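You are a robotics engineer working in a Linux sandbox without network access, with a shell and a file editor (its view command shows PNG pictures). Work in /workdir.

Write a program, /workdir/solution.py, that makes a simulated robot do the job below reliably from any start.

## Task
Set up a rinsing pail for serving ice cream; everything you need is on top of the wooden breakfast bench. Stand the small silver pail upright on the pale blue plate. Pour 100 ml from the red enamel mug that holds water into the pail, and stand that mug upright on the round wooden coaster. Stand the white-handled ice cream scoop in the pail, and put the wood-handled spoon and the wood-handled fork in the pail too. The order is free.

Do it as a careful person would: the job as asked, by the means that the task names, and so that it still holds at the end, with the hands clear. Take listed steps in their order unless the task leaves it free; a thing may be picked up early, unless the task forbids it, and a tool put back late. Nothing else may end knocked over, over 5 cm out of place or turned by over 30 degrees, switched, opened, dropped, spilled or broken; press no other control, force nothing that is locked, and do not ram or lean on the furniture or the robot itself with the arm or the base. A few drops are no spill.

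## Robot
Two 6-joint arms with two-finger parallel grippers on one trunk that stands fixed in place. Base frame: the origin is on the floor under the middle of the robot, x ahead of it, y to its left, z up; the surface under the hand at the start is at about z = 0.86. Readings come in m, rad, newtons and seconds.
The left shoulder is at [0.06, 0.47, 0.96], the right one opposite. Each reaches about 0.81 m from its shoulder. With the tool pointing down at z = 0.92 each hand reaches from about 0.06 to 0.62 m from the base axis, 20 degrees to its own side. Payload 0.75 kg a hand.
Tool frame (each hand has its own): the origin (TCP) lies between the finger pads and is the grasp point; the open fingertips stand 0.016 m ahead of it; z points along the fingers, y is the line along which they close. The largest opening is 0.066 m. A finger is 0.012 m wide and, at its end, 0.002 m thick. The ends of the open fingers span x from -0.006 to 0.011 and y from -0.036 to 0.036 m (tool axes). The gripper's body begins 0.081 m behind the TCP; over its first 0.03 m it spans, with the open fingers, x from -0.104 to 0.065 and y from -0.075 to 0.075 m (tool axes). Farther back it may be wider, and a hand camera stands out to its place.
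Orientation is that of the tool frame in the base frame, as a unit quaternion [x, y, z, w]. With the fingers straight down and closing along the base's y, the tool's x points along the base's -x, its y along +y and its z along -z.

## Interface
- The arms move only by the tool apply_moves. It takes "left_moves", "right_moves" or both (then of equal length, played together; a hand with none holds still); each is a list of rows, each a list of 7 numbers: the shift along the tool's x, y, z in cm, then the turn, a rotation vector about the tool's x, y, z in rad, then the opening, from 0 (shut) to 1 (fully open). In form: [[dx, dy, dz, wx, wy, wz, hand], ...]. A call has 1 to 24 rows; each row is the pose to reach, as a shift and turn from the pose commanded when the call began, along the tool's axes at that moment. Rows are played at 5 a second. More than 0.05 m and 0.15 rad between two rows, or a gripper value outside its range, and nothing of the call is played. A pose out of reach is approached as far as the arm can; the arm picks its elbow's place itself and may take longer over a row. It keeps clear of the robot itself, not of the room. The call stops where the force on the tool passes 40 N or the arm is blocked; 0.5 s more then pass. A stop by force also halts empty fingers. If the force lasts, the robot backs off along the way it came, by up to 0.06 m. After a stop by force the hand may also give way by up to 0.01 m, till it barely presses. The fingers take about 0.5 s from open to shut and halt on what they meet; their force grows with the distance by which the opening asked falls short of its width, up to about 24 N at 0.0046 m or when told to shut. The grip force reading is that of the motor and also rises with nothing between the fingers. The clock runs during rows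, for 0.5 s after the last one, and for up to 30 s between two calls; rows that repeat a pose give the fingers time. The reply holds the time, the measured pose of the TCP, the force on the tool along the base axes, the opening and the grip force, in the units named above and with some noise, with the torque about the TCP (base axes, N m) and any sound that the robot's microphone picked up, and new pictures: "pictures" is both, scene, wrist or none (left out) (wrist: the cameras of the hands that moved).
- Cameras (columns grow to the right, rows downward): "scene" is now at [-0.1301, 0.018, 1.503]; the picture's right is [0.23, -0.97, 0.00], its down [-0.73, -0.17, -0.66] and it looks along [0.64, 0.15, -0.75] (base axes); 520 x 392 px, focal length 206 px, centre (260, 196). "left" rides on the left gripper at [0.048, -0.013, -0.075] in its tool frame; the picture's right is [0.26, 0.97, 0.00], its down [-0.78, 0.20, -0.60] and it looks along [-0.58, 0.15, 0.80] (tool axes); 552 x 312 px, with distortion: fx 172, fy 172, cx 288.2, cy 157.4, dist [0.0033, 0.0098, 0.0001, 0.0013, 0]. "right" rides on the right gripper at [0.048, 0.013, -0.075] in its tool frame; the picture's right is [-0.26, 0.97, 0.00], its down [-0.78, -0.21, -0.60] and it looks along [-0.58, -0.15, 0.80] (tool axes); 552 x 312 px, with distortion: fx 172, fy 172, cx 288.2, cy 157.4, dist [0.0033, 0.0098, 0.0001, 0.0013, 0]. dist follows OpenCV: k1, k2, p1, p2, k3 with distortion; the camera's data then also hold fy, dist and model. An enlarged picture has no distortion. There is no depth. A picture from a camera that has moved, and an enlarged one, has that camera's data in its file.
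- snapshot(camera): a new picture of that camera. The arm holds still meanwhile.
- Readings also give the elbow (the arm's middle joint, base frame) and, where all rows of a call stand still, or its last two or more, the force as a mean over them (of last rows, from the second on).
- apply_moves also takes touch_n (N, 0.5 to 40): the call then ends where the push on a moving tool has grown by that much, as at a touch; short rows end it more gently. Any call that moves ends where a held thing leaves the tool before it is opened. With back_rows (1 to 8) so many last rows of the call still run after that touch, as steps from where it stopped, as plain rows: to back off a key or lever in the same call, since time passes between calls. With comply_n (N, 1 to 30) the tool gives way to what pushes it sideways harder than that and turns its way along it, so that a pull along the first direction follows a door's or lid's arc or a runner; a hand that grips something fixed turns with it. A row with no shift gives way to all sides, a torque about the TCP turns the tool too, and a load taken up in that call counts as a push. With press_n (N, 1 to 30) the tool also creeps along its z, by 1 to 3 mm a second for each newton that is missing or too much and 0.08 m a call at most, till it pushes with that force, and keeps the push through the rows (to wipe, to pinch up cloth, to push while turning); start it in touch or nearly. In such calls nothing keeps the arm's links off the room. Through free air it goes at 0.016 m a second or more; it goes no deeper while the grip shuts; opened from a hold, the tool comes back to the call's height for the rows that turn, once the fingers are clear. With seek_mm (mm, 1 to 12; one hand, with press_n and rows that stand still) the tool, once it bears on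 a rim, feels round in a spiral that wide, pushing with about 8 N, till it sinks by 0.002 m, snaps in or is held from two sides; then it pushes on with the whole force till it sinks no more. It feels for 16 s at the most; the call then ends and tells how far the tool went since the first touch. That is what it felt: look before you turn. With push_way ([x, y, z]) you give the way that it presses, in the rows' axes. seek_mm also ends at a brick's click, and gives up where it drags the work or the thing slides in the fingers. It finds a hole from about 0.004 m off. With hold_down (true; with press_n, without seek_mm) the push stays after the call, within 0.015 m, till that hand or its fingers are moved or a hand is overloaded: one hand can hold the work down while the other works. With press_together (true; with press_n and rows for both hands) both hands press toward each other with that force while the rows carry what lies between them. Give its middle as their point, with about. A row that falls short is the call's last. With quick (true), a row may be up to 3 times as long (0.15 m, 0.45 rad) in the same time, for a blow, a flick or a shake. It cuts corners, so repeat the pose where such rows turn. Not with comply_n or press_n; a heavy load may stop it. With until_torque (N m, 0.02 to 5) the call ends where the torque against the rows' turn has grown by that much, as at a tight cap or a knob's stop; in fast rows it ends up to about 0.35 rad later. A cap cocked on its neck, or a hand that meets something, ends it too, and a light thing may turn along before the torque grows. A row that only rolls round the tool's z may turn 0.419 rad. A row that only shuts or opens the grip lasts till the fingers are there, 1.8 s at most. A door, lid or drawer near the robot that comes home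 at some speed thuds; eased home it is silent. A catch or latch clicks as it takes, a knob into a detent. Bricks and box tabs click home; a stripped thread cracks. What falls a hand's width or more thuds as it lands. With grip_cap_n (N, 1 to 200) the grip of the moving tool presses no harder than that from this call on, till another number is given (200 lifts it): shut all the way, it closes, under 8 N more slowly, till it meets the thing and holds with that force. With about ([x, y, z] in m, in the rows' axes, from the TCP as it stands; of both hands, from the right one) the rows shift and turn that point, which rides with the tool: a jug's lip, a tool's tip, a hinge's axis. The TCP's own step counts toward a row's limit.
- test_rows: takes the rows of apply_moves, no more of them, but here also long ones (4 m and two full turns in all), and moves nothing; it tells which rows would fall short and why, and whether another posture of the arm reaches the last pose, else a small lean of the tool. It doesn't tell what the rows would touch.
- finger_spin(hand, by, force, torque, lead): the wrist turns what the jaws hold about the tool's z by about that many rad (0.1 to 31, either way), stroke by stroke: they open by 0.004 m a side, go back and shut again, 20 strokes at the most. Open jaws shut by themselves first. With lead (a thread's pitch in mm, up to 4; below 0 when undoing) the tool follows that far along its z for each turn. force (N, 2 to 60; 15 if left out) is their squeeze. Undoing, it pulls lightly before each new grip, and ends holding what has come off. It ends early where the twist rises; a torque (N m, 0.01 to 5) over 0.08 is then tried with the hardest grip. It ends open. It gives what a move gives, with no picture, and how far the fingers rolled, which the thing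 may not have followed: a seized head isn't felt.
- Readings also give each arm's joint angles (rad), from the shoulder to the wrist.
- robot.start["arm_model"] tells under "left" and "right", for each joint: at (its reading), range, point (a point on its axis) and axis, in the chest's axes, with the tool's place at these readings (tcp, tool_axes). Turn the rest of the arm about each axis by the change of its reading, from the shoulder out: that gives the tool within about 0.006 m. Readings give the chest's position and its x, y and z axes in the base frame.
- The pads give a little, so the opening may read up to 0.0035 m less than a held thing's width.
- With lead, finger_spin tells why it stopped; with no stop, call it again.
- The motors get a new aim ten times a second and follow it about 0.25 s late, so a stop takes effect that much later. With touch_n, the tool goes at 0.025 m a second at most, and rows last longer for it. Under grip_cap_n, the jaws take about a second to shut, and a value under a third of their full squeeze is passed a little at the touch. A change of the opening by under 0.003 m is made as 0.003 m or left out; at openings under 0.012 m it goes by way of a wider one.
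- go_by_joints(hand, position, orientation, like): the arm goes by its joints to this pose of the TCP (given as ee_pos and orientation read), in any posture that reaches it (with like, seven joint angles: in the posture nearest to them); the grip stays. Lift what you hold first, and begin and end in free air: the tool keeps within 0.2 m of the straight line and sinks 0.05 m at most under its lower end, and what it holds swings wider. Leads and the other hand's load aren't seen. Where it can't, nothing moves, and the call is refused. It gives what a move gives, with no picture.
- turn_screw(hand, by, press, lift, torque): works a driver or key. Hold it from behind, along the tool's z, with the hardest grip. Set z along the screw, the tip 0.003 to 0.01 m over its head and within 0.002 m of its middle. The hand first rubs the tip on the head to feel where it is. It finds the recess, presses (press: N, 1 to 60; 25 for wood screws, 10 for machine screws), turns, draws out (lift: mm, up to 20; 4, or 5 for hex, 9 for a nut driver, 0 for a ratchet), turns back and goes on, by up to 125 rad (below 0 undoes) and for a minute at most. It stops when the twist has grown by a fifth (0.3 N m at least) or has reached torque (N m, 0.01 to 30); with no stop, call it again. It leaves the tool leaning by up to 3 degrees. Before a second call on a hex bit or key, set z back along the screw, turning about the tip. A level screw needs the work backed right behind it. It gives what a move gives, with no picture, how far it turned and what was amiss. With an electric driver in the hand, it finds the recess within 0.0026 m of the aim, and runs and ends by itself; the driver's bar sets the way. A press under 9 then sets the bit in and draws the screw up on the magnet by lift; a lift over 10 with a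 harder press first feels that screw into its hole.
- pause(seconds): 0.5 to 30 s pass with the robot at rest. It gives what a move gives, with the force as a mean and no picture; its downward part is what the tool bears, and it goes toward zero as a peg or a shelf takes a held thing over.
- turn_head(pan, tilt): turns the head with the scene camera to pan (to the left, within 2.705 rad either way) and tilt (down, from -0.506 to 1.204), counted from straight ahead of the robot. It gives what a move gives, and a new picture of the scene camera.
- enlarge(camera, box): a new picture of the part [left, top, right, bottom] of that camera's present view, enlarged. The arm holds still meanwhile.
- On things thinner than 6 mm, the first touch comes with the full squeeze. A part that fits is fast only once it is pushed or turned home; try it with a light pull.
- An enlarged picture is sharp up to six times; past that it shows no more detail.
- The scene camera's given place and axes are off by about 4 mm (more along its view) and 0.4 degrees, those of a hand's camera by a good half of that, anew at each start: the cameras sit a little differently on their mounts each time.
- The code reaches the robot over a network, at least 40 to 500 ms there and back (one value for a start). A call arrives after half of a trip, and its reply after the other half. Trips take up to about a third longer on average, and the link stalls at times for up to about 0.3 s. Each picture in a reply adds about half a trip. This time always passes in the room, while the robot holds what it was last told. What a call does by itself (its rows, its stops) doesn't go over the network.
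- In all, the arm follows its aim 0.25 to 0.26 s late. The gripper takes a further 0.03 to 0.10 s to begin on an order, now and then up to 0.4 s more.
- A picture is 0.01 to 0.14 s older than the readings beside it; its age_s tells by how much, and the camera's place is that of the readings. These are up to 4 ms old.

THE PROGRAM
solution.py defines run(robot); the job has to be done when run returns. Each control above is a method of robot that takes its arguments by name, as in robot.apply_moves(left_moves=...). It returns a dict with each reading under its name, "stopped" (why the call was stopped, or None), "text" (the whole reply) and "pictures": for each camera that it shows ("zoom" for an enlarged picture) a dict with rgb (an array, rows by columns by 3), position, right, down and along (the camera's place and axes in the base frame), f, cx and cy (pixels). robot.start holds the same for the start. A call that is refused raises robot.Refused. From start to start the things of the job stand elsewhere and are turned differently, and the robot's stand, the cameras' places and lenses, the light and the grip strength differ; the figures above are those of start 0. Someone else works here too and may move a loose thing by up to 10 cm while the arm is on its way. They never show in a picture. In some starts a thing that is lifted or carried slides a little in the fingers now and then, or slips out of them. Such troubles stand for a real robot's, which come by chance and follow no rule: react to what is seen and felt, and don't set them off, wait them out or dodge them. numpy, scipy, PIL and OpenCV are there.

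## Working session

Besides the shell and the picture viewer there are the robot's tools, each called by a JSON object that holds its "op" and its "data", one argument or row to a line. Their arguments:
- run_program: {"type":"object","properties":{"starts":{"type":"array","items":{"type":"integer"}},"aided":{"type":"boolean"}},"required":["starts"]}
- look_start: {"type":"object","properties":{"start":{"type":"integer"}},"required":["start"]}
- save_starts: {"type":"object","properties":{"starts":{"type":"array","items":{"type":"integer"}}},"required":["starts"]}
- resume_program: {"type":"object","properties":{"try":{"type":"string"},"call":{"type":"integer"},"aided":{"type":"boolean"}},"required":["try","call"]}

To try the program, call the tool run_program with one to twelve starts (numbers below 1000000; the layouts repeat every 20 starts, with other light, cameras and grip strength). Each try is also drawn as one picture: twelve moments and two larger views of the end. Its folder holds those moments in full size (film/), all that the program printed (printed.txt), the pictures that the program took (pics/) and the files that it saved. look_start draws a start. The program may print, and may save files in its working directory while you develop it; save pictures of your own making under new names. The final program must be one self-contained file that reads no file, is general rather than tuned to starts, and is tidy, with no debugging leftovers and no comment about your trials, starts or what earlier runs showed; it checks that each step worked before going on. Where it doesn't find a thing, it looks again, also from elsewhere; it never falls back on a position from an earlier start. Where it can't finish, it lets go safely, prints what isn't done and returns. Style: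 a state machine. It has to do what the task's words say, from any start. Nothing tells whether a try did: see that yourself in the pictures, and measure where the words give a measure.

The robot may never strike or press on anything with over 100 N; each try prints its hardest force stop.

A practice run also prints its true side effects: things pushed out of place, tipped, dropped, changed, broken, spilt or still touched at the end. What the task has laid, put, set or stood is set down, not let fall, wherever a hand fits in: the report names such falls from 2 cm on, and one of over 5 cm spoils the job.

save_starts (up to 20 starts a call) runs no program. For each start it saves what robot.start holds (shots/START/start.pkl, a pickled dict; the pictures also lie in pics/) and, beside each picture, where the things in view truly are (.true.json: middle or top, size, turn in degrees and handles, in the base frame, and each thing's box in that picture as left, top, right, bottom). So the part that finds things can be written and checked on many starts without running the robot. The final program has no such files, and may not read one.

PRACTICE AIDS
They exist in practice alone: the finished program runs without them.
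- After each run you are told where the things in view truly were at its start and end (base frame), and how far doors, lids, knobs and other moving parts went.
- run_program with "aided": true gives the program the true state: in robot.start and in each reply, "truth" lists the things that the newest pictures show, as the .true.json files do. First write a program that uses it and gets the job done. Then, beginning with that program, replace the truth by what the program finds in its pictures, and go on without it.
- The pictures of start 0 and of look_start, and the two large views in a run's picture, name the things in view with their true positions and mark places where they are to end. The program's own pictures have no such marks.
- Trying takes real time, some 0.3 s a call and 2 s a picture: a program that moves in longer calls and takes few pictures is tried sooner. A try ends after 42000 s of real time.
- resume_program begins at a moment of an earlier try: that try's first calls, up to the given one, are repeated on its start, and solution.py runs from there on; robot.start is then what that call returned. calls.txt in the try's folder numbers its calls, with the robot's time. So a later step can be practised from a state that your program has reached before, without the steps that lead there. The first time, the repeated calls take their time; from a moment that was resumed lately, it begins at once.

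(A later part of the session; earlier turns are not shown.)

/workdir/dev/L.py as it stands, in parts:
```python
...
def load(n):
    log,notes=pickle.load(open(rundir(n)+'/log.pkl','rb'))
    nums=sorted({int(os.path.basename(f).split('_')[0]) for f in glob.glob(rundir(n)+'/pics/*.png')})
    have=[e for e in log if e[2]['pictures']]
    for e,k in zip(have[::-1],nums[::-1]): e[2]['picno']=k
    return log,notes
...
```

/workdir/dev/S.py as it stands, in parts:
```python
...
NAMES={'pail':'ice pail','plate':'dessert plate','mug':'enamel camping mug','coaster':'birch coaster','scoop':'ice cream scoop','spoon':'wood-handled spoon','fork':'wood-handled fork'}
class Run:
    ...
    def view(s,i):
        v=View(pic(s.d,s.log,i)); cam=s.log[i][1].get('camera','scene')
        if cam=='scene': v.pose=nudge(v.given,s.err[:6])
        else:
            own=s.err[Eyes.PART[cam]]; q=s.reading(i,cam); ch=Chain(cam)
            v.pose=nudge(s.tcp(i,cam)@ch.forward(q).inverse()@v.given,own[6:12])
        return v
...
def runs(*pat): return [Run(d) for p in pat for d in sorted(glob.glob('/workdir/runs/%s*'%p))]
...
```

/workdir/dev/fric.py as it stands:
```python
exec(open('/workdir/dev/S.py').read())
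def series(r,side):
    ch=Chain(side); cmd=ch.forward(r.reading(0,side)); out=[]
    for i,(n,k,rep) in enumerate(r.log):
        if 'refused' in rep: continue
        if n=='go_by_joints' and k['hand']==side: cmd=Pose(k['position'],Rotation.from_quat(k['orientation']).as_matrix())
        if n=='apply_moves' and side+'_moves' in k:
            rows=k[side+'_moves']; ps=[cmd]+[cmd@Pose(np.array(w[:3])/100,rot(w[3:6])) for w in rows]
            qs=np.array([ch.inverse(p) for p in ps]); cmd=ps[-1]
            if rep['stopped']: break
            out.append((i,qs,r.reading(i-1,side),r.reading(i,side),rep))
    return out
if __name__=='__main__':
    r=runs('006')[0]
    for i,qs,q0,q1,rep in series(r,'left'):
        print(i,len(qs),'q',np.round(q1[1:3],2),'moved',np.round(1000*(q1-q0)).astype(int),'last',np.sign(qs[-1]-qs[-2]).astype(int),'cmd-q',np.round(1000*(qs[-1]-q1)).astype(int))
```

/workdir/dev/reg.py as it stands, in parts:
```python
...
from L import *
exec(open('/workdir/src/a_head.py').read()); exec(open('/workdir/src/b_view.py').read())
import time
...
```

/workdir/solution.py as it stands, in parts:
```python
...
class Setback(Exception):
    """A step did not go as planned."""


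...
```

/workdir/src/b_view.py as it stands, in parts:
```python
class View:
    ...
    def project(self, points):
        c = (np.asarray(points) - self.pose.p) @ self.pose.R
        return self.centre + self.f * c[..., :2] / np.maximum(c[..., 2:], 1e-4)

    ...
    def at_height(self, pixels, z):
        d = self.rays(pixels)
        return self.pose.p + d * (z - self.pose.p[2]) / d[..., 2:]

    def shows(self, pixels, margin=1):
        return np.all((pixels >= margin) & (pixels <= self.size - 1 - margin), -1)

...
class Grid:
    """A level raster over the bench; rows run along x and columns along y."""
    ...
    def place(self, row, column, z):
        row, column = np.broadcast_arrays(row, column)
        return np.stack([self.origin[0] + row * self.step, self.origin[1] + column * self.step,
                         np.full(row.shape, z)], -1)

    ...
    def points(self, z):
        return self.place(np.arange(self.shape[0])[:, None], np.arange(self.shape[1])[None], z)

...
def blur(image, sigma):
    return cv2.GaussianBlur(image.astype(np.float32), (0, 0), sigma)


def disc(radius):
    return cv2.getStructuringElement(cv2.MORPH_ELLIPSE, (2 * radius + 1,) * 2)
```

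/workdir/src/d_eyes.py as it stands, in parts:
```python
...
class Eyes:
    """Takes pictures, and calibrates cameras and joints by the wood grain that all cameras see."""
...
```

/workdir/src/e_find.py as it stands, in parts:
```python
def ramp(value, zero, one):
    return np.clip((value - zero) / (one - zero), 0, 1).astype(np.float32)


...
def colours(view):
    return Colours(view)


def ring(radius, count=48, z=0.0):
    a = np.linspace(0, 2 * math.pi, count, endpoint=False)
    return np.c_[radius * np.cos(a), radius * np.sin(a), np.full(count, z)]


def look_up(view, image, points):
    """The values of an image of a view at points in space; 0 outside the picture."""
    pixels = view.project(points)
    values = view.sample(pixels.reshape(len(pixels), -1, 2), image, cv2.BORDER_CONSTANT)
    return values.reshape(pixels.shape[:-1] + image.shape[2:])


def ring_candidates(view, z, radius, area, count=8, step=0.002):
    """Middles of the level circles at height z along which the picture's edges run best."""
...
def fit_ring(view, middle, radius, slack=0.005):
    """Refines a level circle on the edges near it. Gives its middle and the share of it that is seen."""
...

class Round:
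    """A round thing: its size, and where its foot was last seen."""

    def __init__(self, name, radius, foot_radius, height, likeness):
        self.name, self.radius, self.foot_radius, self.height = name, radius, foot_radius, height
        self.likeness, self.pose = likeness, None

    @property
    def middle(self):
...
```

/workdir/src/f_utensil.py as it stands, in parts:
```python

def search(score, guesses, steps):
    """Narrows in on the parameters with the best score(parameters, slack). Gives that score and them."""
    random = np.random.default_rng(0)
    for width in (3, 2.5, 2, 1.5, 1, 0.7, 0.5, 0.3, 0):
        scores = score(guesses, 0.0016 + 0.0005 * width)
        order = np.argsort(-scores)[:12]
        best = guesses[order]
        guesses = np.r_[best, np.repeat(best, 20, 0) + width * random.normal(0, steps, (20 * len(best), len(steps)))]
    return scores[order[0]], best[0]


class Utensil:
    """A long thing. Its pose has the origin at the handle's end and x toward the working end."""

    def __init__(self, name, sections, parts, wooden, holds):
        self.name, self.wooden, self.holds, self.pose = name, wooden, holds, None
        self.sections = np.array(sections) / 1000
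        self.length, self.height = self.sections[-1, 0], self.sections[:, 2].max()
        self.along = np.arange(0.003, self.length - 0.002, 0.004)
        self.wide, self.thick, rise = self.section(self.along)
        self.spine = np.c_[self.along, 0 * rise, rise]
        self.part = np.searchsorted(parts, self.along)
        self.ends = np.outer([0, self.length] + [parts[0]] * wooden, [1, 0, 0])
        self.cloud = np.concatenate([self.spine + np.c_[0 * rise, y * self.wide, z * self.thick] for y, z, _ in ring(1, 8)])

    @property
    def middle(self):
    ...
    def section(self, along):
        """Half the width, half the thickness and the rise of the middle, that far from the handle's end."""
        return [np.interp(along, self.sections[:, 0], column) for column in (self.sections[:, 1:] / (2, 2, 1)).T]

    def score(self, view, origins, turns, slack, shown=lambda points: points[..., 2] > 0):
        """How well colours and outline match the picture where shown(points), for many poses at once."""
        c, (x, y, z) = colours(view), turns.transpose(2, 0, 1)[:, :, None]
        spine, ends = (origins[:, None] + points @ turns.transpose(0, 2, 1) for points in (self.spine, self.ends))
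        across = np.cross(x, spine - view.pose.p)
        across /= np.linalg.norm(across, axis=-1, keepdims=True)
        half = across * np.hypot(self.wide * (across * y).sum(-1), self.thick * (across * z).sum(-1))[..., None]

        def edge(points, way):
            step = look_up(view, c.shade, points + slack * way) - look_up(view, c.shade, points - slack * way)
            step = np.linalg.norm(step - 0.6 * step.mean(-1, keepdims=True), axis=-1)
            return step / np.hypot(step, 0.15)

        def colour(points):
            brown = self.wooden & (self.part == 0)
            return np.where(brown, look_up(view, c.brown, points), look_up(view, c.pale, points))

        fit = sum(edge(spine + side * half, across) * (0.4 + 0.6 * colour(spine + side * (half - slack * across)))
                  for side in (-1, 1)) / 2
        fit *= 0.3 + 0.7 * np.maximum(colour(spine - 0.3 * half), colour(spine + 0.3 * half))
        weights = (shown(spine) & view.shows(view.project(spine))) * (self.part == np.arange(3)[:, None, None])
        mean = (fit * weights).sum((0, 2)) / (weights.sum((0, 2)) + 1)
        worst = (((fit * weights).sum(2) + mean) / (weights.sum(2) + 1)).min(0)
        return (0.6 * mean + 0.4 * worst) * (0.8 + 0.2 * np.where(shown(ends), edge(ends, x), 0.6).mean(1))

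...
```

View /tmp/a.png

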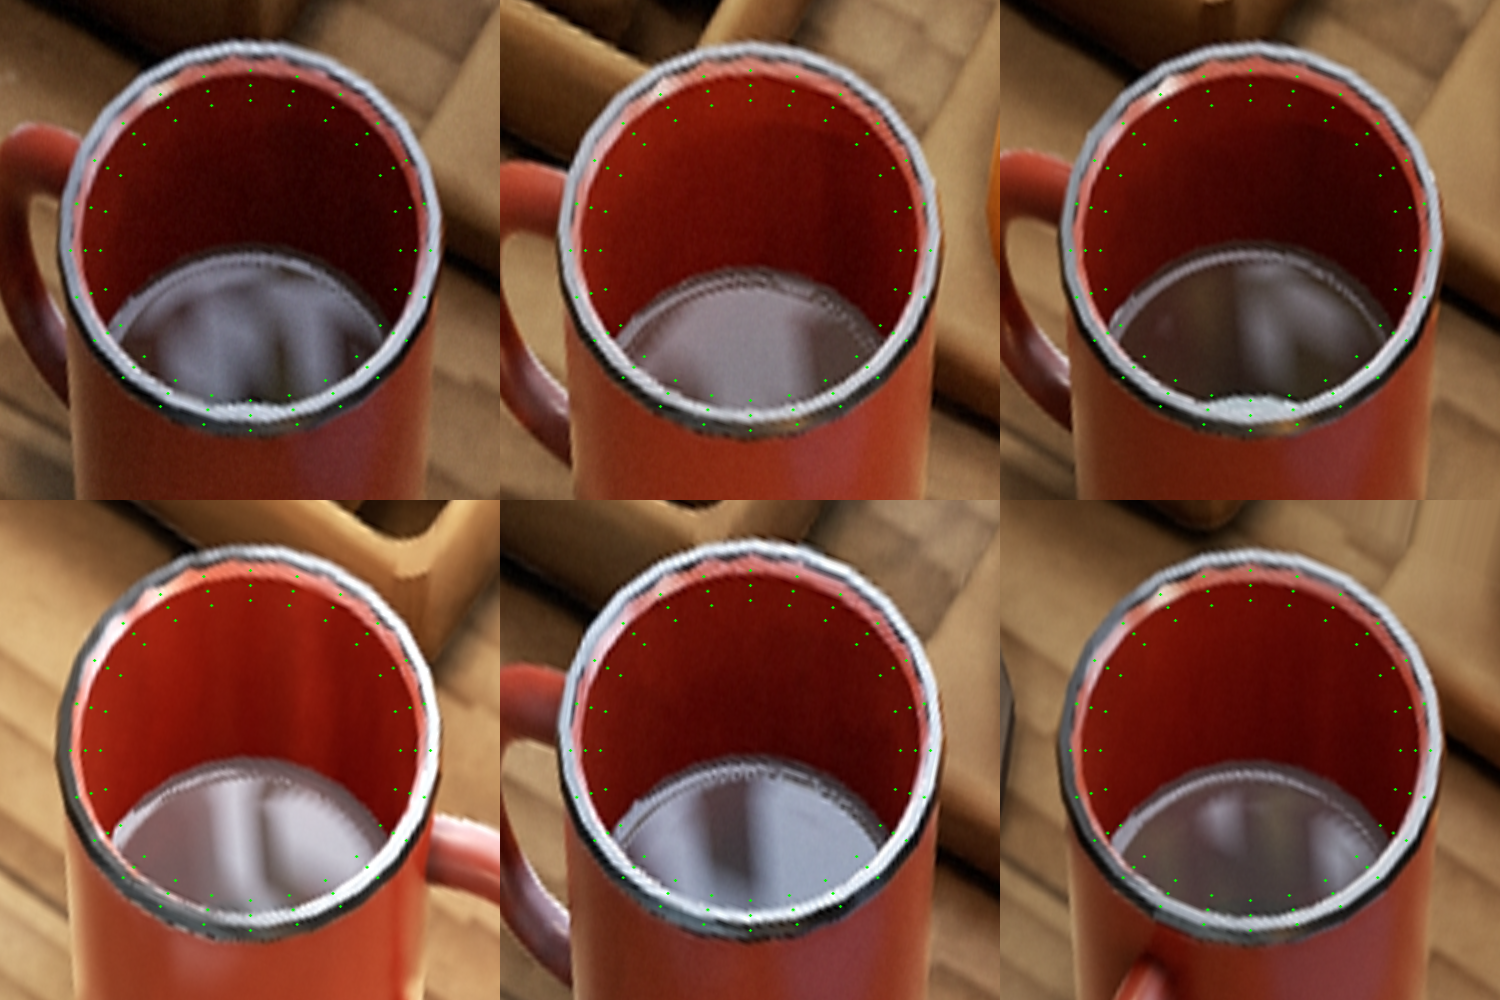

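```bash
cd /workdir
cat > src/a_head.py <<'EOF'
"""Sets up a rinsing pail: pail on the plate, 100 ml into it, mug on the coaster, utensils into the pail."""

import collections
import copy
import functools
import itertools
import math

import cv2
import numpy as np
from scipy.optimize import least_squares
from scipy.spatial import cKDTree
from scipy.spatial.transform import Rotation

BENCH_Z = 0.86
WANTED_ML = 100.0
UP = np.array([0.0, 0.0, 1.0])
LEVEL = np.array([1.0, 1.0, 0.0])


# ---------------------------------------------------------------- geometry

def unit(v):
    return v / np.linalg.norm(v, axis=-1, keepdims=True)


def rot(vector):
    return Rotation.from_rotvec(vector).as_matrix()


def rotvec(matrix):
    return Rotation.from_matrix(matrix).as_rotvec()


def rot_x(angle):
    return rot(np.multiply.outer(angle, [1.0, 0.0, 0.0]))


def rot_y(angle):
    return rot(np.multiply.outer(angle, [0.0, 1.0, 0.0]))


def rot_z(angle):
    return rot(np.multiply.outer(angle, UP))


def heading(angle):
    return rot_z(angle)[..., 0]


def bearing(v):
    return np.arctan2(v[..., 1], v[..., 0])


def apart(a, b):
    """The level distance between two points."""
    return np.linalg.norm((a - b) * LEVEL, axis=-1)


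def all_round(count):
    return np.linspace(0, 2 * math.pi, count, endpoint=False)


def ring(radius, count=48, z=0.0):
    return radius * heading(all_round(count)) + z * UP


def combinations(*choices):
    return np.array(list(itertools.product(*choices)))


class Pose:
    """A rigid transform, or a batch of them: position p and rotation matrix R."""

    def __init__(self, p=(0.0, 0.0, 0.0), R=np.eye(3)):
        p, R = np.asarray(p, float), np.asarray(R, float)
        self.p, self.R = p + 0 * R[..., 0], R + 0 * p[..., None]

    def __matmul__(self, other):
        return Pose(self.p + (self.R @ other.p[..., None])[..., 0], self.R @ other.R)

    def __getitem__(self, index):
        return Pose(self.p[index], self.R[index])

    def inverse(self):
        return Pose(R=self.R.swapaxes(-1, -2)) @ Pose(-self.p)

    def map(self, points):
        return np.asarray(points) @ self.R.swapaxes(-1, -2) + (self.p[:, None] if self.p.ndim > 1 else self.p)

    def shifted(self, by):
        return Pose(self.p + by, self.R)

    def backed(self, distance):
        return self @ Pose(-distance * UP)

    def turned(self, R, about):
        return Pose(about, R) @ self.shifted(-about)

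    def toward(self, other, share):
        turn = rotvec(self.R.T @ other.R)
        return Pose(self.p + np.multiply.outer(share, other.p - self.p), self.R @ rot(np.multiply.outer(share, turn)))

    def gap(self, other):
        """The distance and the angle to another pose."""
        turn = rotvec(self.R.swapaxes(-1, -2) @ other.R)
        return np.linalg.norm([other.p - self.p, turn], axis=-1).T


class Chain:
    """Closed-form kinematics of one six-joint arm, for one posture or a batch."""

    UPPER, FORE, HAND, CRANK = 0.3058, 0.300, 0.200, 0.196
    LOW = np.array([-3.054, -1.815, 0.035, -3.054, -1.833, -3.054])
    HIGH = np.array([3.054, 1.222, 3.107, 3.054, 2.199, 3.054])

    def __init__(self, side, mount_error=np.zeros(6)):
        s = -1.0 if side == "left" else 1.0
        self.shoulder = np.array([0.06, -0.47 * s, 0.96]) + mount_error[:3]
        self.mount = rot(mount_error[3:])
        self.mirror = np.array([s, 1, 1, s, 1, s])

    def forward(self, joints):
        q = (joints * self.mirror).T
        waist = self.mount @ rot_z(q[0])
        upper, fore = waist @ rot_y(q[1] + self.CRANK), waist @ rot_y(q[1] + q[2])
        R = fore @ rot_z(q[3]) @ rot_y(q[4]) @ rot_z(q[5])
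        return Pose(self.shoulder + (self.UPPER * upper + self.FORE * fore + self.HAND * R)[..., 2], R)

    def inverse(self, pose):
        """The joints for a pose; a pose that is too far gives the stretched arm."""
        w = (pose.backed(self.HAND).p - self.shoulder) @ self.mount
        cosine = ((w ** 2).sum(-1) - self.UPPER ** 2 - self.FORE ** 2) / (2 * self.UPPER * self.FORE)
        bend = np.arccos(np.clip(cosine, -1, 1))
        upper = np.arccos(unit(w)[..., 2]) - np.arctan2(self.FORE * np.sin(bend), self.UPPER + self.FORE * np.cos(bend))
        M = (self.mount @ rot_z(bearing(w)) @ rot_y(upper + bend)).swapaxes(-1, -2) @ pose.R
        q = [bearing(w), upper - self.CRANK, bend + self.CRANK, bearing(M[..., 2]),
             np.arccos(np.clip(M[..., 2, 2], -1, 1)), np.arctan2(M[..., 2, 1], -M[..., 2, 0])]
        return np.array(q).T * self.mirror

    def room(self, joints):
        """How far, in rad, a posture is from joint ends, stretched arm, straight wrist and hand on forearm."""
        q = joints.T
        return np.min([np.minimum(joints - self.LOW, self.HIGH - joints).min(-1) - 0.03, q[2] - self.CRANK - 0.15,
                       q[4] - 0.15, np.maximum(1.65 - q[4], 2.4 - np.abs(q[5]))], 0)


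class Setback(Exception):
    """A step did not go as planned."""
EOF
cat > src/c_arm.py <<'EOF'


# ---------------------------------------------------------------- moving

class Arm:
    """Moves one arm in true coordinates, making up for its joints' offsets and friction."""

    PARK = np.array([-1.35, -0.17, 1.28, 0.0, 2.03, 0.0])
    MAX_GAP = 0.066

    def __init__(self, robot, side):
        self.robot, self.side = robot, side
        self.chain = self.nominal = Chain(side)
        self.offsets, self.lead, self.trim = np.zeros((3, 6))
        self.loaded = False
        self.read(robot.start)
        self.command = self.nominal.forward(self.reading)
        self.opening = min(1.0, self.gap / self.MAX_GAP)

    @property
    def joints(self):
        return self.reading + self.offsets

    @property
    def pose(self):
        return self.chain.forward(self.joints)

    def read(self, reply):
        self.reading = np.delete(np.array(reply[self.side + "_joint angles"], float), 2)
        self.gap = reply[self.side + "_finger_gap"]

    def wait(self, seconds):
        self.read(self.robot.pause(seconds=seconds))

    def solve(self, pose):
        joints = self.chain.inverse(pose)
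        if self.chain.room(joints).min() < -0.02:
            raise Setback("a pose is out of the %s arm's reach" % self.side)
        return joints

    def jump(self, joints):
        """Lets the robot go to a posture by itself, which also fixes the commanded pose anew."""
        target = self.nominal.forward(joints - self.offsets)
        reply = self.robot.go_by_joints(
            hand=self.side, position=target.p.tolist(), like=np.insert(joints, 2, 0.0).tolist(),
            orientation=Rotation.from_matrix(target.R).as_quat().tolist())
        self.read(reply)
        self.lead, self.trim = np.zeros((2, 6))
        self.command = self.nominal.forward(self.reading) if reply["stopped"] else target
        if reply["stopped"]:
            raise Setback(reply["stopped"])

    def play(self, poses, **options):
        """Plays one call of commanded poses. True if it ended at an expected touch."""
        steps = [self.command.inverse() @ pose for pose in poses]
        rows = [np.r_[100 * step.p, rotvec(step.R), self.opening].tolist() for step in steps]
        reply = self.robot.apply_moves(**{self.side + "_moves": rows}, **options)
        self.read(reply)
        if not reply["stopped"] and "as far as the arm can" not in reply["text"]:
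            self.command = poses[-1]
            return False
        measured = self.nominal.forward(self.reading)
        if "on the row's line" in reply["text"]:
            way = [a.toward(b, t) for a, b in zip([self.command] + poses, poses) for t in np.linspace(0, 1, 9)]
            self.command = min(way, key=lambda pose: pose.gap(measured) @ (1.0, 0.1))
        else:
            self.command = measured
        if "as much as was asked" in reply["text"]:
            return True
        raise Setback(reply["stopped"] or "the %s arm fell short" % self.side)

    def lead_limits(self, joints):
        """How far past its aim each joint has to be sent when it turns down, and when it turns up."""
        reach = Chain.UPPER * math.sin(joints[1] + Chain.CRANK) + Chain.FORE * math.sin(joints[1] + joints[2])
        sag = self.loaded * np.array([0, 0.01, 0.004, 0, 0, 0])
        return ([-0.004, -0.005 - 0.08 * reach, -0.017, -0.005, -0.004, -0.004] - sag,
                [0.003, -0.002, 0.0, 0.004, 0.007, 0.004] - sag / 2)

    def follow(self, curve, speed=0.15, turn=0.5, **options):
        """Follows curve(t), true joints for t from 0 to 1, easing in and out. True at a touch."""
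        times = np.linspace(0, 1, 61)
        poses = self.chain.forward(curve(times))
        rows = np.r_[0, np.cumsum(5 * (poses[:-1].gap(poses[1:]) / (speed, turn)).max(1) + 1e-6)]
        calls = math.ceil(rows[-1] / 21)
        count = math.ceil(rows[-1] / calls) + 2
        pace = np.minimum(np.minimum(np.arange(1, count + 1), np.arange(count, 0, -1)), 3)
        for call in range(calls):
            path = curve(np.interp((call + np.r_[0, np.cumsum(pace)] / pace.sum()) / calls * rows[-1], rows, times))
            commands = []
            for joints, step in zip(path[1:], np.diff(path, axis=0)):
                self.lead = np.clip(self.lead + np.clip(12 * step, -0.02, 0.02), *self.lead_limits(joints))
                self.trim = self.trim * math.exp(-np.abs(step).max() / 0.2)
                commands.append(self.nominal.forward(joints - self.offsets + self.lead + self.trim))
            if self.play(commands, **options):
                return True
        return False

    def line(self, target, **options):
        start = self.pose
        return self.follow(lambda t: self.solve(start.toward(target, t)), **options)

    def swing(self, joints, arch=0.0, **options):
        return self.follow(functools.partial(arched, self.joints, joints, arch), **options)

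    def settle(self, target, within=0.003):
        """Works off what the soft joints have left of the way to a pose in free air."""
        for attempt in range(3):
            if np.all(self.pose.gap(target) < (within, 8 * within)):
                return
            self.trim = np.clip(self.trim + 0.4 * attempt * (self.solve(target) - self.joints), -0.03, 0.03)
            self.line(target)

    def touch(self, target, force=4.0, speed=0.015):
        """Goes toward a pose till something stops the tool twice at the same place. True if so."""
        for attempt in range(6):
            before = self.pose
            if not self.line(target, speed=speed, turn=0.2, touch_n=force):
                return False
            if attempt and before.gap(self.pose)[0] < 0.001:
                break
        return True

    def grip(self, gap, rows=2, **options):
        self.opening = min(1.0, gap / self.MAX_GAP)
        self.play([self.command] * rows, **options)


def arched(start, end, arch, t):
    """Postures between two others, with the shoulder raised by up to arch rad on the way."""
    return start + np.outer(t, end - start) - np.outer(np.sin(math.pi * t), [0, arch, 0, 0, 0, 0])
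EOF
python3 - <<'EOF'
s=open('/workdir/src/e_find.py').read()
s=s.replace('''def ring(radius, count=48, z=0.0):
    a = np.linspace(0, 2 * math.pi, count, endpoint=False)
    return np.c_[radius * np.cos(a), radius * np.sin(a), np.full(count, z)]


''','')
open('/workdir/src/e_find.py','w').write(s)
EOF
cat >> dev/S.py <<'EOF'
def wrap(a): return (a+math.pi)%(2*math.pi)-math.pi
EOF
cat > /tmp/t.py <<'EOF'
exec(open('/workdir/dev/S.py').read())
c=Chain('left',np.random.normal(size=6)*0.003); q=Eyes.POSTURES
print(np.abs(c.inverse(c.forward(q))-q).max(), c.inverse(c.forward(q[1]))-q[1], c.room(q), c.room(q[0]))
t=time.time()
for i in range(200): c.forward(q[0])
print((time.time()-t)/200)
r=runs('006')[0]
for i in range(141,146): print(r.log[i][0],{k:(v if k!='left_moves' else np.round(v,3)) for k,v in r.log[i][1].items()},r.log[i][2]['left_ee_pos'],r.log[i][2]['left_force'],r.log[i][2]['stopped'])
EOF
python3 /tmp/t.py
```

```text
1.1102230246251565e-15 [ 0.  0.  0. -0.  0.  0.] [0.219 0.727 0.219 0.75  0.169] 0.2189999999999999
7.144927978515625e-05
apply_moves {'left_moves': array([[ 0.028,  0.066,  0.158,  0.006, -0.005, -0.002,  0.   ],
       [ 0.028,  0.055,  0.346,  0.006, -0.003, -0.   ,  0.   ],
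       [ 0.027,  0.038,  0.628,  0.006,  0.   ,  0.002,  0.   ],
       [ 0.025,  0.021,  0.909,  0.006,  0.004,  0.005,  0.   ],
       [-0.016,  0.012,  1.191,  0.005,  0.005,  0.006,  0.   ],
       [-0.006, -0.004,  1.469,  0.004,  0.005,  0.006,  0.   ],
       [ 0.005, -0.021,  1.748,  0.003,  0.006,  0.006,  0.   ],
       [ 0.015, -0.038,  2.027,  0.003,  0.007,  0.006,  0.   ],
       [ 0.022, -0.049,  2.212,  0.002,  0.008,  0.006,  0.   ],
       [ 0.026, -0.055,  2.305,  0.002,  0.008,  0.006,  0.   ]]), 'touch_n': 4.0} [0.4574, 0.4744, 0.9388] [-1.5, -0.6, -0.6] stopped in row 9 (left hand): the force on the tool changed by as much as was asked; the commanded pose now lies on the row's line, as far along as the tool got
apply_moves {'left_moves': array([[-0.02 ,  0.019,  0.001,  0.001, -0.002,  0.001,  0.   ],
       [-0.01 ,  0.006,  0.149,  0.   , -0.001,  0.   ,  0.   ],
       [ 0.004, -0.014,  0.371, -0.001,  0.001,  0.   ,  0.   ],
       [ 0.014, -0.027,  0.519, -0.001,  0.002,  0.   ,  0.   ],
       [ 0.019, -0.034,  0.592, -0.002,  0.002, -0.   ,  0.   ]]), 'touch_n': 4.0} [0.4553, 0.4746, 0.9389] [-4.6, 0.3, -2.2] stopped in row 2 (left hand): the force on the tool changed by as much as was asked; the commanded pose now lies on the row's line, as far along as the tool got
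apply_moves {'left_moves': array([[ 0.013, -0.113, -0.05 ,  0.008, -0.   ,  0.002,  0.   ],
       [ 0.002, -0.091,  0.111,  0.006, -0.   ,  0.001,  0.   ],
       [-0.013, -0.058,  0.352,  0.002, -0.   ,  0.   ,  0.   ],
       [-0.023, -0.036,  0.512, -0.001, -0.   , -0.001,  0.   ],
       [-0.027, -0.025,  0.592, -0.002, -0.   , -0.001,  0.   ]]), 'touch_n': 4.0} [0.455, 0.475, 0.9389] [-4.3, 0.6, -0.8] stopped in row 2 (left hand): the force on the tool changed by as much as was asked; the commanded pose now lies on the row's line, as far along as the tool got
apply_moves {'left_moves': array([[0.   , 0.   , 0.   , 0.   , 0.   , 0.   , 0.455],
       [0.   , 0.   , 0.   , 0.   , 0.   , 0.   , 0.455],
       [0.   , 0.   , 0.   , 0.   , 0.   , 0.   , 0.455]])} [0.4549, 0.4754, 0.9389] [-9.8, 1.0, -4.5] None
apply_moves {'left_moves': array([[ -0.01 ,   0.179,  -1.372,  -0.012,   0.003,   0.   ,   0.455],
       [ -0.06 ,   0.243,  -2.703,  -0.022,   0.004,   0.002,   0.455],
       [ -0.13 ,   0.24 ,  -4.134,  -0.022,   0.004,   0.003,   0.455],
       [ -0.198,   0.236,  -5.565,  -0.022,   0.003,   0.005,   0.455],
       [ -0.265,   0.232,  -6.995,  -0.022,   0.003,   0.007,   0.455],
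       [ -0.33 ,   0.227,  -8.424,  -0.022,   0.002,   0.009,   0.455],
       [ -0.393,   0.221,  -9.853,  -0.022,   0.002,   0.011,   0.455],
       [ -0.434,   0.217, -10.805,  -0.022,   0.002,   0.013,   0.455],
       [ -0.455,   0.215, -11.281,  -0.022,   0.002,   0.013,   0.455]])} [0.458, 0.4741, 1.0402] [-1.1, 1.1, -8.3] None
```

```bash
cd /workdir && python3 - <<'EOF'
s=open('src/c_arm.py').read()
i=s.index('    def touch('); j=s.index('    def grip(')
s=s[:i]+'''    def land(self, target, beyond):
        """Sinks in small steps to a pose and past it, till something bears the tool. True if so."""
        for height in np.arange(self.pose.p[2] - target.p[2] - 0.003, -beyond, -0.003):
            self.line(target.shifted(height * UP), speed=0.03)
            above = self.pose.p[2] - target.p[2]
            if above - height > 0.005:
                self.play([self.command.shifted((above - height - 0.002) * UP)])
                return True
        return False

'''+s[j:]
open('src/c_arm.py','w').write(s)

s=open('src/e_find.py').read()
i=s.index('class Round:')
s=s[:i]+'''def search(score, guesses, steps):
    """Narrows in on the parameters with the best score(parameters, slack). Gives that score and them."""
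    random = np.random.default_rng(0)
    for width in (3, 2.5, 2, 1.5, 1, 0.7, 0.5, 0.3, 0.2, 0):
        scores = score(guesses, 0.0014 + 0.0005 * width)
        order = np.argsort(-scores)[:12]
        best = guesses[order]
        guesses = np.r_[best, np.repeat(best, 20, 0) + width * random.normal(0, steps, (20 * len(best), len(steps)))]
    return scores[order[0]], best[0]


def edge(view, points, across):
    """How clearly, from 0 to 1, the colour differs on the two sides of points."""
    shade = colours(view).shade
    step = look_up(view, shade, points + across) - look_up(view, shade, points - across)
    step = np.linalg.norm(step - 0.6 * step.mean(-1, keepdims=True), axis=-1)
    return step / np.hypot(step, 0.15)


def rings(top, *radii):
    return top + np.concatenate([ring(r) for r in radii])


def around(point, reach):
    return point[0] - reach, point[0] + reach, point[1] - reach, point[1] + reach
'''
open('src/e_find.py','w').write(s)

s=open('src/f_utensil.py').read()
i=s.index('class Utensil:'); j=s.index('    def score(')
ut=s[i:j]
import os; os.remove('src/f_utensil.py')
open('src/f_things.py','w').write('''

# ---------------------------------------------------------------- the things of the job

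class Round:
    """A round thing. Its pose has the origin in the middle of its foot."""

    name, radius, foot_radius, height, hollow = "", 0.0, 0.0, 0.0, False

    def __init__(self):
        self.pose = None
        wall = [(self.radius_at(z), z) for z in np.linspace(0, self.height, int(self.height / 0.007) + 2)]
        face = [(r, 0 if self.hollow else self.height) for r in np.arange(0.005, self.foot_radius, 0.01)]
        self.cloud = np.concatenate([ring(r, int(r / 0.0012), z) for r, z in wall + face])

    @property
    def middle(self):
        return self.pose.map(UP * self.height / 2)

    @property
    def top(self):
        return self.pose.map(UP * self.height)

    def radius_at(self, z):
        return self.foot_radius + (self.radius - self.foot_radius) * z / self.height

    def match(self, view, area, ground):
        """The best match of the thing standing in an area at the height ground(point): its score and pose."""
        best = 0.0, None
        for top in ring_candidates(view, BENCH_Z + self.height + 0.005 * self.hollow, self.radius, area):
            top = view.at_height(view.project(top), ground(top) + self.height)
            if self.likeness(view, top) > 0.2:
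                top, seen = fit_ring(view, top, self.radius)
                score = self.likeness(view, top) * seen
                if score > best[0]:
                    best = score, Pose(top - UP * self.height)
        return best

    def rim_grasps(self, sides, pitches, depth, radius):
        """Tool poses that pinch the wall from above, on these sides of the thing."""
        side, pitch, flip = combinations(sides, pitches, (0, math.pi)).T
        slope = (self.radius - self.foot_radius) / self.height
        rim = Pose(R=rot_z(side)) @ Pose([radius, 0, self.height], rot_y(math.pi + slope) @ rot_z(flip + math.pi / 2))
        return (self.pose @ rim @ Pose(depth * UP, rot_y(pitch))).backed(FINGERTIP)


class Plate(Round):
    name, radius, foot_radius, height, enough = "plate", 0.1, 0.1, 0.013, 0.3

    def likeness(self, view, top):
        c = colours(view)
        inside, outside = (look_up(view, c.pale * ramp(c.light, 0.6, 0.9), rings(top, r)) for r in (0.093, 0.107))
        return ramp(np.mean(inside * (1 - outside)), 0.15, 0.45)


class Coaster(Round):
    name, radius, foot_radius, height, enough = "coaster", 0.0415, 0.046, 0.009, 0.3

    def likeness(self, view, top):
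        c, face = colours(view), rings(top, 0.01, 0.02, 0.028, 0.035)
        light, bark = look_up(view, c.light, face) + 1e-3, look_up(view, c.light, rings(top, 0.043))
        even = np.mean(np.abs(light / np.median(light) - 1) < 0.08)
        return (ramp(even, 0.5, 0.85) * ramp(np.median(bark) / np.median(light), 0.85, 0.7)
                * ramp(np.median(light), 0.8, 1.0) * ramp(look_up(view, c.grey, face).mean(), 1.0, 0.8))


class Pail(Round):
    name, radius, foot_radius, height, enough = "pail", 0.066, 0.051, 0.1, 0.3
    hollow, floor, opening, wall = True, 0.006, 0.036, 0.004

    def likeness(self, view, top):
        c, inside = colours(view), rings(top, 0.02, 0.035, 0.045, 0.055)
        light = look_up(view, c.light, inside)
        return (ramp(look_up(view, c.grey, inside).mean(), 0.3, 0.55) * ramp(np.mean(light < 0.62), 0.08, 0.25)
                * ramp(light.std(), 0.04, 0.08))

    def grasps(self):
        return self.rim_grasps(all_round(16), (-0.5, -0.25, 0, 0.25, 0.5), 0.028, 0.0645)


class Mug(Round):
    """Its x axis points to the handle."""

    name, radius, foot_radius, height, enough = "mug", 0.036, 0.036, 0.075, 0.3
    hollow, bore, floor, opening, wall = True, 0.0325, 0.005, 0.03, 0.0035
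    handle = np.array([[0.036 + 0.034 * math.sin(a), 0, 0.04 + 0.021 * math.cos(a)] for a in np.linspace(0.2, 2.9, 16)])

    def __init__(self):
        super().__init__()
        self.cloud = np.r_[self.cloud, self.handle + (0.005, 0, 0)]

    def likeness(self, view, top):
        c, front = colours(view), heading(bearing(view.pose.p - top) + np.linspace(-1.1, 1.1, 9))
        outside = top + self.radius * front[:, None] - np.outer((0.015, 0.035, 0.055), UP)
        inside = top - self.bore * front[:, None] - np.outer((0.008, 0.014), UP)
        red = max(look_up(view, c.red, wall).mean() for wall in (outside, inside))
        return ramp(red, 0.3, 0.7) * ramp(look_up(view, c.red, rings(top, self.radius)).mean(), 0.6, 0.35)

    def match(self, view, area, ground):
        score, pose = super().match(view, area, ground)
        if pose is None:
            return score, pose
        turned = pose @ Pose(R=rot_z(all_round(72)))
        handles = turned.map(self.handle)
        beside = 1 - look_up(view, silhouette(view, pose.map(self.cloud[:-len(self.handle)])), handles)
        return score, turned[((look_up(view, colours(view).red, handles) - 0.5) * beside).sum(1).argmax()]

    def grasps(self):
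        return self.rim_grasps(np.radians([-110, -90, -70, 70, 90, 110]), [0], 0.022, 0.0343)


'''+ut.replace('wooden, holds):','wooden, holds, enough):').replace('''self.name, self.wooden, self.holds, self.pose = name, wooden, holds, None''','''self.name, self.wooden, self.holds, self.enough = name, wooden, holds, enough
        self.pose, self.hollow = None, False''').replace('''        self.along = np''','''        self.wall = 2 * self.section(holds[0])[0]
        self.opening = self.wall + 0.024
        self.along = np''')+'''    def score(self, view, poses, slack, shown=lambda points: points[..., 2] > 0):
        """How well colours and outline match the picture where shown(points), for a batch of poses."""
        c, (x, y, z) = colours(view), poses.R.transpose(2, 0, 1)[:, :, None]
        spine, ends = poses.map(self.spine), poses.map(self.ends)
        across = unit(np.cross(x, spine - view.pose.p))
        half = across * np.hypot(self.wide * (across * y).sum(-1), self.thick * (across * z).sum(-1))[..., None]

        def colour(points):
            brown = self.wooden & (self.part == 0)
            return np.where(brown, look_up(view, c.brown, points), look_up(view, c.pale, points))

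        fit = sum(edge(view, spine + side * half, slack * across)
                  * (0.4 + 0.6 * colour(spine + side * (half - slack * across))) for side in (-1, 1)) / 2
        fit *= 0.3 + 0.7 * np.maximum(colour(spine - 0.3 * half), colour(spine + 0.3 * half))
        weights = (shown(spine) & view.shows(view.project(spine))) * (self.part == np.arange(3)[:, None, None])
        mean = (fit * weights).sum((0, 2)) / (weights.sum((0, 2)) + 1)
        worst = (((fit * weights).sum(2) + mean) / (weights.sum(2) + 1)).min(0)
        return (0.6 * mean + 0.4 * worst) * (0.8 + 0.2 * np.where(shown(ends), edge(view, ends, slack * x), 0.6).mean(1))

    def match(self, view, area, ground):
        """The best match of the thing lying flat in an area: its score and pose."""
        c, grid, z = colours(view), Grid(*area, 0.003), BENCH_Z + self.height / 2
        pale = look_up(view, c.pale, grid.points(z))
        seeds = (pale > 0.5) & (blur(pale, 1) - blur(pale, 6) > 0.2) & (np.add(*np.indices(pale.shape)) % 2 == 0)
        necks, angles = grid.place(*np.nonzero(seeds), z), all_round(120)
        if not len(necks):
            return 0.0, None
        neck = self.along[self.part == 1].mean()
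        rough = sum(look_up(view, c.brown if self.wooden and not part else c.pale, necks[:, None] + ring(along - neck, 120))
                    for along, part in zip(self.along[2::4], self.part[2::4]))
        i, j = np.unravel_index(np.argsort(-rough, axis=None)[:3000], rough.shape)

        def lying(guess):
            return Pose(guess * LEVEL + z * UP, rot_z(guess[..., 2])) @ Pose([-neck, 0, 0])

        score, best = search(lambda guesses, slack: self.score(view, lying(guesses), slack),
                             np.c_[necks[i, :2], angles[j]], (0.001, 0.001, 0.012))
        return score, lying(best)

    def grasps(self):
        """Tool poses that pinch the handle from above, with the fingertips just over the bench."""
        hold, pitch, flip = combinations(self.holds, (-0.75, -0.5, -0.25, 0, 0.25, 0.5, 0.75), (0, math.pi)).T
        tips = np.c_[hold, 0 * hold, -0.4 * self.height + 0.006 * np.abs(np.sin(pitch))]
        return (self.pose @ Pose(tips, rot_y(math.pi + pitch) @ rot_z(flip))).backed(FINGERTIP)

    def leaning(self, pail, stance, air=0.0):
        """Poses with the working end on the pail's floor; stance: its x and y, the side leant to, the roll."""
        x, y, side, roll = stance.T
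        head = self.length - 0.8 * self.height
        foot = np.c_[x, y, np.full(len(x), pail.floor + 0.7 * self.height)]
        rest = (pail.radius - 0.6 * self.height - air) * heading(side) + pail.height * UP
        down = unit(foot - rest)
        return pail.pose @ Pose(foot, rot_z(bearing(down)) @ rot_y(-np.arcsin(down[:, 2])) @ rot_x(roll)) @ Pose([-head, 0, 0])


def make_utensils():
    handle = [(0, 14, 8, 0), (79, 14, 8, 0), (81, 9, 2, 0)]
    scoop = [(0, 10, 10, 0), (8, 21, 21, 0), (30, 25, 25, 0), (70, 26, 26, 0), (115, 15, 15, 0), (142, 16, 16, 0),
             (148, 34, 16, 7), (166, 48, 22, 6), (184, 34, 16, 7), (190, 10, 4, 11)]
    bowl = [(128, 9, 2, 0), (132, 24, 4, 1), (139, 36, 6, 1), (148, 41, 8, 1), (158, 36, 6, 1), (165, 24, 4, 1), (169, 6, 2, 1)]
    tines = [(129, 9, 2, 0), (131, 23, 2, 0), (190, 23, 2, 0)]
    return [Utensil("scoop", scoop, (0.08, 0.142), wooden=False, holds=(0.035, 0.05), enough=0.46),
            Utensil("spoon", handle + bowl, (0.08, 0.128), wooden=True, holds=(0.018, 0.03), enough=0.6),
            Utensil("fork", handle + tines, (0.08, 0.13), wooden=True, holds=(0.022, 0.04), enough=0.6)]
''')
s=open('src/b_view.py').read()
s+='''

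def silhouette(view, cloud):
    """Marks the pixels covered by a thing that is given as points on its surface."""
    mask = np.zeros(view.rgb.shape[:2], np.float32)
    cv2.fillConvexPoly(mask, cv2.convexHull(np.clip(view.project(cloud), -1e4, 1e4).astype(np.int32)), 1)
    return cv2.dilate(mask, disc(3))
'''
open('src/b_view.py','w').write(s)
s=open('src/a_head.py').read()
s=s.replace('WANTED_ML = 100.0\n','WANTED_ML = 100.0\nFINGERTIP = 0.016\n')
open('src/a_head.py','w').write(s)
EOF
cat > src/g_plan.py <<'EOF'


# ---------------------------------------------------------------- planning

def box(low, high):
    points = combinations(*(np.linspace(a, b, round((b - a) / 0.018) + 1) for a, b in zip(low, high)))
    return points[((points == low) | (points == high)).any(1)]


@functools.lru_cache(maxsize=None)
def hand_cloud(gap):
    """Points on fingers, rail, body and camera mounts, in the tool's frame."""
    fingers = [(x * (0.006 + min(0.014, (0.2 + 0.1 * x) * back)), side * (gap / 2 + y * min(0.032, 0.002 + 0.55 * back)),
                FINGERTIP - back)
               for back, x, y, side in combinations(np.arange(0, 0.1, 0.008), (-1, 0, 1), (0, 1), (-1, 1))]
    return np.r_[fingers, box((-0.035, -0.075, -0.11), (0.035, 0.075, -0.081)),
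                 box((-0.035, -0.04, -0.23), (0.035, 0.04, -0.12)), box((-0.104, -0.025, -0.15), (-0.045, 0.025, -0.095)),
                 box((0.04, -0.035, -0.13), (0.07, 0.035, -0.068))]


class Space:
    """What is in the way of a hand and its load."""

    def __init__(self, things, back):
        self.tree = cKDTree(np.concatenate([thing.pose.map(thing.cloud) for thing in things] + [np.zeros((1, 3))]))
        self.back = back

    def clearance(self, points):
        """How near points come to a thing of the job, up to 4 cm."""
        return np.minimum(self.tree.query(points, distance_upper_bound=0.04)[0], 0.04).min(-1)

    def intrusion(self, points):
        """How deep points reach among the other things, which stand behind those of the job."""
        return np.clip(np.minimum(points[..., 0] - self.back, BENCH_Z + 0.11 - points[..., 2]), 0, None).max(-1)

    def cost(self, points, least=0.003):
        clearance = self.clearance(points)
        return np.where(clearance < least, np.inf, 0.008 / (clearance + 1e-6)) + 30 * self.intrusion(points)


def strain(arm, *poses):
    """The cost of taking poses one after the other: high near the arm's limits, endless beyond them."""
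    joints = np.array([arm.chain.inverse(pose) for pose in poses])
    room = np.min([arm.chain.room(q) for q in joints], 0)
    smooth = np.abs(np.diff(joints, axis=0)).max((0, -1)) < 0.9
    return np.where((room > 0.06) & smooth, 0.15 / np.clip(room, 0.06, 0.5), np.inf)


def turning(arm, start, end):
    return 0.15 * np.abs(arm.chain.inverse(end) - arm.chain.inverse(start)).max(-1)


def cheapest(rough, extra, count=None):
    """The least of rough[i] + extra(i) and its index; extra is never negative, and asked for only where needed."""
    best = np.inf, None
    for i in np.argsort(rough)[:count]:
        if rough[i] >= best[0]:
            break
        best = min(best, (rough[i] + extra(i), i), key=lambda pair: pair[0])
    return best
EOF
cat > /tmp/t.py <<'EOF'
exec(open('/workdir/dev/S.py').read())
def world(k):
    T={o['name']:o for o in json.load(open('/workdir/shots/%d/pics/000_scene.true.json'%k))['things']}
    ths=[Plate(),Coaster(),Pail(),Mug()]+make_utensils()
    for th in ths:
        o=T[NAMES[th.name]]; c=np.array(o['centre']); yaw=np.radians(o['yaw']+(90 if th.name in('spoon','fork') else 0))
        th.pose=Pose(c,rot_z(yaw))@Pose([-th.length/2,0,0] if isinstance(th,Utensil) else [-0.0195*(th.name=='mug'),0,-th.height/2])
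    return ths
class A:
    def __init__(s,side): s.side=side; s.chain=Chain(side)
arms=A('left'),A('right')
for k in range(20):
    ths=world(k); plate,coaster,pail,mug=ths[:4]; back=pail.pose.p[0]+0.08
    pail.pose=Pose(plate.top); mug.pose=Pose(coaster.top,mug.pose.R)
    line='%2d'%k; t=time.time()
    for th in ths[4:]:
        sp=Space([o for o in ths if o is not th],back)
        feet=np.r_[ring(0.05-0.024-0.006,8),ring(0,1)][:,:2]
        st=np.array([(*f,s,r) for f in feet for s in all_round(18) for r in all_round(12)])
        places=th.leaning(pail,st,0.012).shifted(0.004*UP)
        pc=np.array([sp.cost(p.map(th.cloud[::3])) for p in (places[i] for i in range(len(st)))])+1.5*np.maximum(0,np.arcsin(-places.R[:,2,0])-0.9)
        places,pc=places[np.isfinite(pc)],pc[np.isfinite(pc)]
        line+=' | '+th.name[:3]
        res=[]
        for arm in arms:
            G=th.grasps(); gc=strain(arm,G.shifted(0.07*UP),G)+sp.cost(G.map(hand_cloud(th.opening)))
            got={}
            def extra(i):
                tools=places@(th.pose.inverse()@G[i])
                c=pc+strain(arm,tools.shifted(0.12*UP),tools,tools.backed(0.05))+turning(arm,G[i],tools)
                b=cheapest(c+0.2,lambda j:sp.cost(tools[j].map(hand_cloud(th.opening)),0.006)-0.2,200); got[i]=b[1]
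                return b[0]-0.6
            c,i=cheapest(gc+0.6,extra)
            if i is None: line+=' %s --%s'%(arm.side[0],'g' if np.isfinite(gc).any() else ' '); continue
            p=places[got[i]]; res.append((c,p))
            line+=' %s %.1f a%3.0f az%4.0f lean%3.0f'%(arm.side[0],c,np.degrees(np.arccos(G[i].R[:,2]@th.pose.R[:,0])),np.degrees(bearing(-p.R[:,0])),np.degrees(np.arccos(-p.R[2,0])))
        if res: th.pose=min(res,key=lambda r:r[0])[1]
    print(line,'%.1fs'%(time.time()-t))
EOF
python3 /tmp/t.py
```

```text
 0 | sco l 2.2 a 47 az  -1 lean 34 r --  | spo l 6.6 a119 az -96 lean 26 r 2.3 a 76 az-121 lean 32 | for l --  r 3.0 a 90 az -63 lean 30 4.0s
 1 | sco l 1.9 a 61 az-110 lean 37 r --  | spo l --  r 2.4 a 61 az -36 lean 29 | for l --  r 3.7 a104 az 119 lean 22 2.4s
 2 | sco l 2.0 a 76 az -55 lean 37 r --  | spo l --  r 2.6 a 76 az-137 lean 21 | for l --g r 4.6 a 90 az-177 lean 34 2.3s
 3 | sco l 2.0 a 90 az -57 lean 35 r --  | spo l --  r 2.3 a 61 az 136 lean 27 | for l --  r 2.8 a 90 az -99 lean 21 2.3s
 4 | sco l 2.0 a 90 az  40 lean 34 r --  | spo l 2.7 a 90 az -22 lean 31 r 2.3 a 76 az -63 lean 30 | for l --  r 2.6 a 76 az-144 lean 29 2.9s
 5 | sco l 2.0 a 90 az-125 lean 37 r --  | spo l --  r 2.3 a 61 az -36 lean 29 | for l --  r 2.6 a 76 az-158 lean 23 2.7s
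 6 | sco l 1.9 a 47 az-110 lean 37 r --  | spo l --  r 2.3 a 61 az -19 lean 32 | for l --g r 3.2 a 90 az  -0 lean 18 3.2s
 7 | sco l 2.1 a 90 az -57 lean 35 r --  | spo l 2.2 a 47 az-161 lean 32 r 2.3 a 61 az 158 lean 31 | for l --g r 3.2 a 90 az 136 lean 27 3.1s
 8 | sco l 2.1 a 90 az-151 lean 37 r --  | spo l --  r 2.6 a 76 az -77 lean 29 | for l --g r 6.6 a 90 az-151 lean 37 1.9s
 9 | sco l 2.0 a 47 az -15 lean 36 r --  | spo l 2.0 a 47 az-121 lean 32 r 2.3 a 47 az -80 lean 29 | for l --  r 2.9 a 90 az-163 lean 24 2.3s
10 | sco l 2.0 a 90 az-125 lean 37 r --  | spo l 6.2 a119 az-176 lean 28 r 2.7 a 90 az -36 lean 29 | for l --  r 2.6 a 61 az-158 lean 23 3.0s
11 | sco l 2.0 a 90 az -83 lean 38 r --  | spo l --  r 2.7 a 90 az 158 lean 23 | for l --  r 3.2 a 76 az-144 lean 29 2.3s
12 | sco l 2.0 a 90 az -83 lean 38 r --  | spo l --  r 3.0 a104 az 117 lean 30 | for l --  r 2.6 a 76 az-161 lean 32 1.9s
13 | sco l 2.0 a 90 az  29 lean 37 r --  | spo l --  r 2.6 a 76 az -84 lean 26 | for l --  r 2.8 a 90 az 163 lean 24 2.4s
14 | sco l 2.9 a104 az  55 lean 31 r --  | spo l --  r 2.7 a 90 az -60 lean 29 | for l --  r 3.1 a 90 az  33 lean 19 3.7s
15 | sco l 2.1 a 90 az -57 lean 35 r --  | spo l --  r 2.4 a 90 az -96 lean 26 | for l --g r 2.7 a 90 az 167 lean 36 3.8s
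16 | sco l 1.9 a 76 az -57 lean 35 r --  | spo l --  r 2.4 a 76 az 176 lean 28 | for l --  r 2.3 a 76 az-121 lean 32 3.5s
17 | sco l 2.0 a 90 az-151 lean 37 r --  | spo l --  r 2.4 a 61 az -59 lean 32 | for l 4.1 a 47 az   4 lean 28 r 3.1 a 61 az-100 lean 33 3.1s
18 | sco l 2.0 a 90 az-125 lean 37 r --  | spo l --  r 2.5 a 90 az -36 lean 29 | for l --  r 2.8 a 90 az 175 lean 20 3.2s
19 | sco l 2.1 a 90 az  29 lean 37 r --  | spo l 2.8 a104 az-176 lean 28 r 3.9 a104 az  57 lean 25 | for l --  r 2.8 a 90 az  -5 lean 20 3.7s
```

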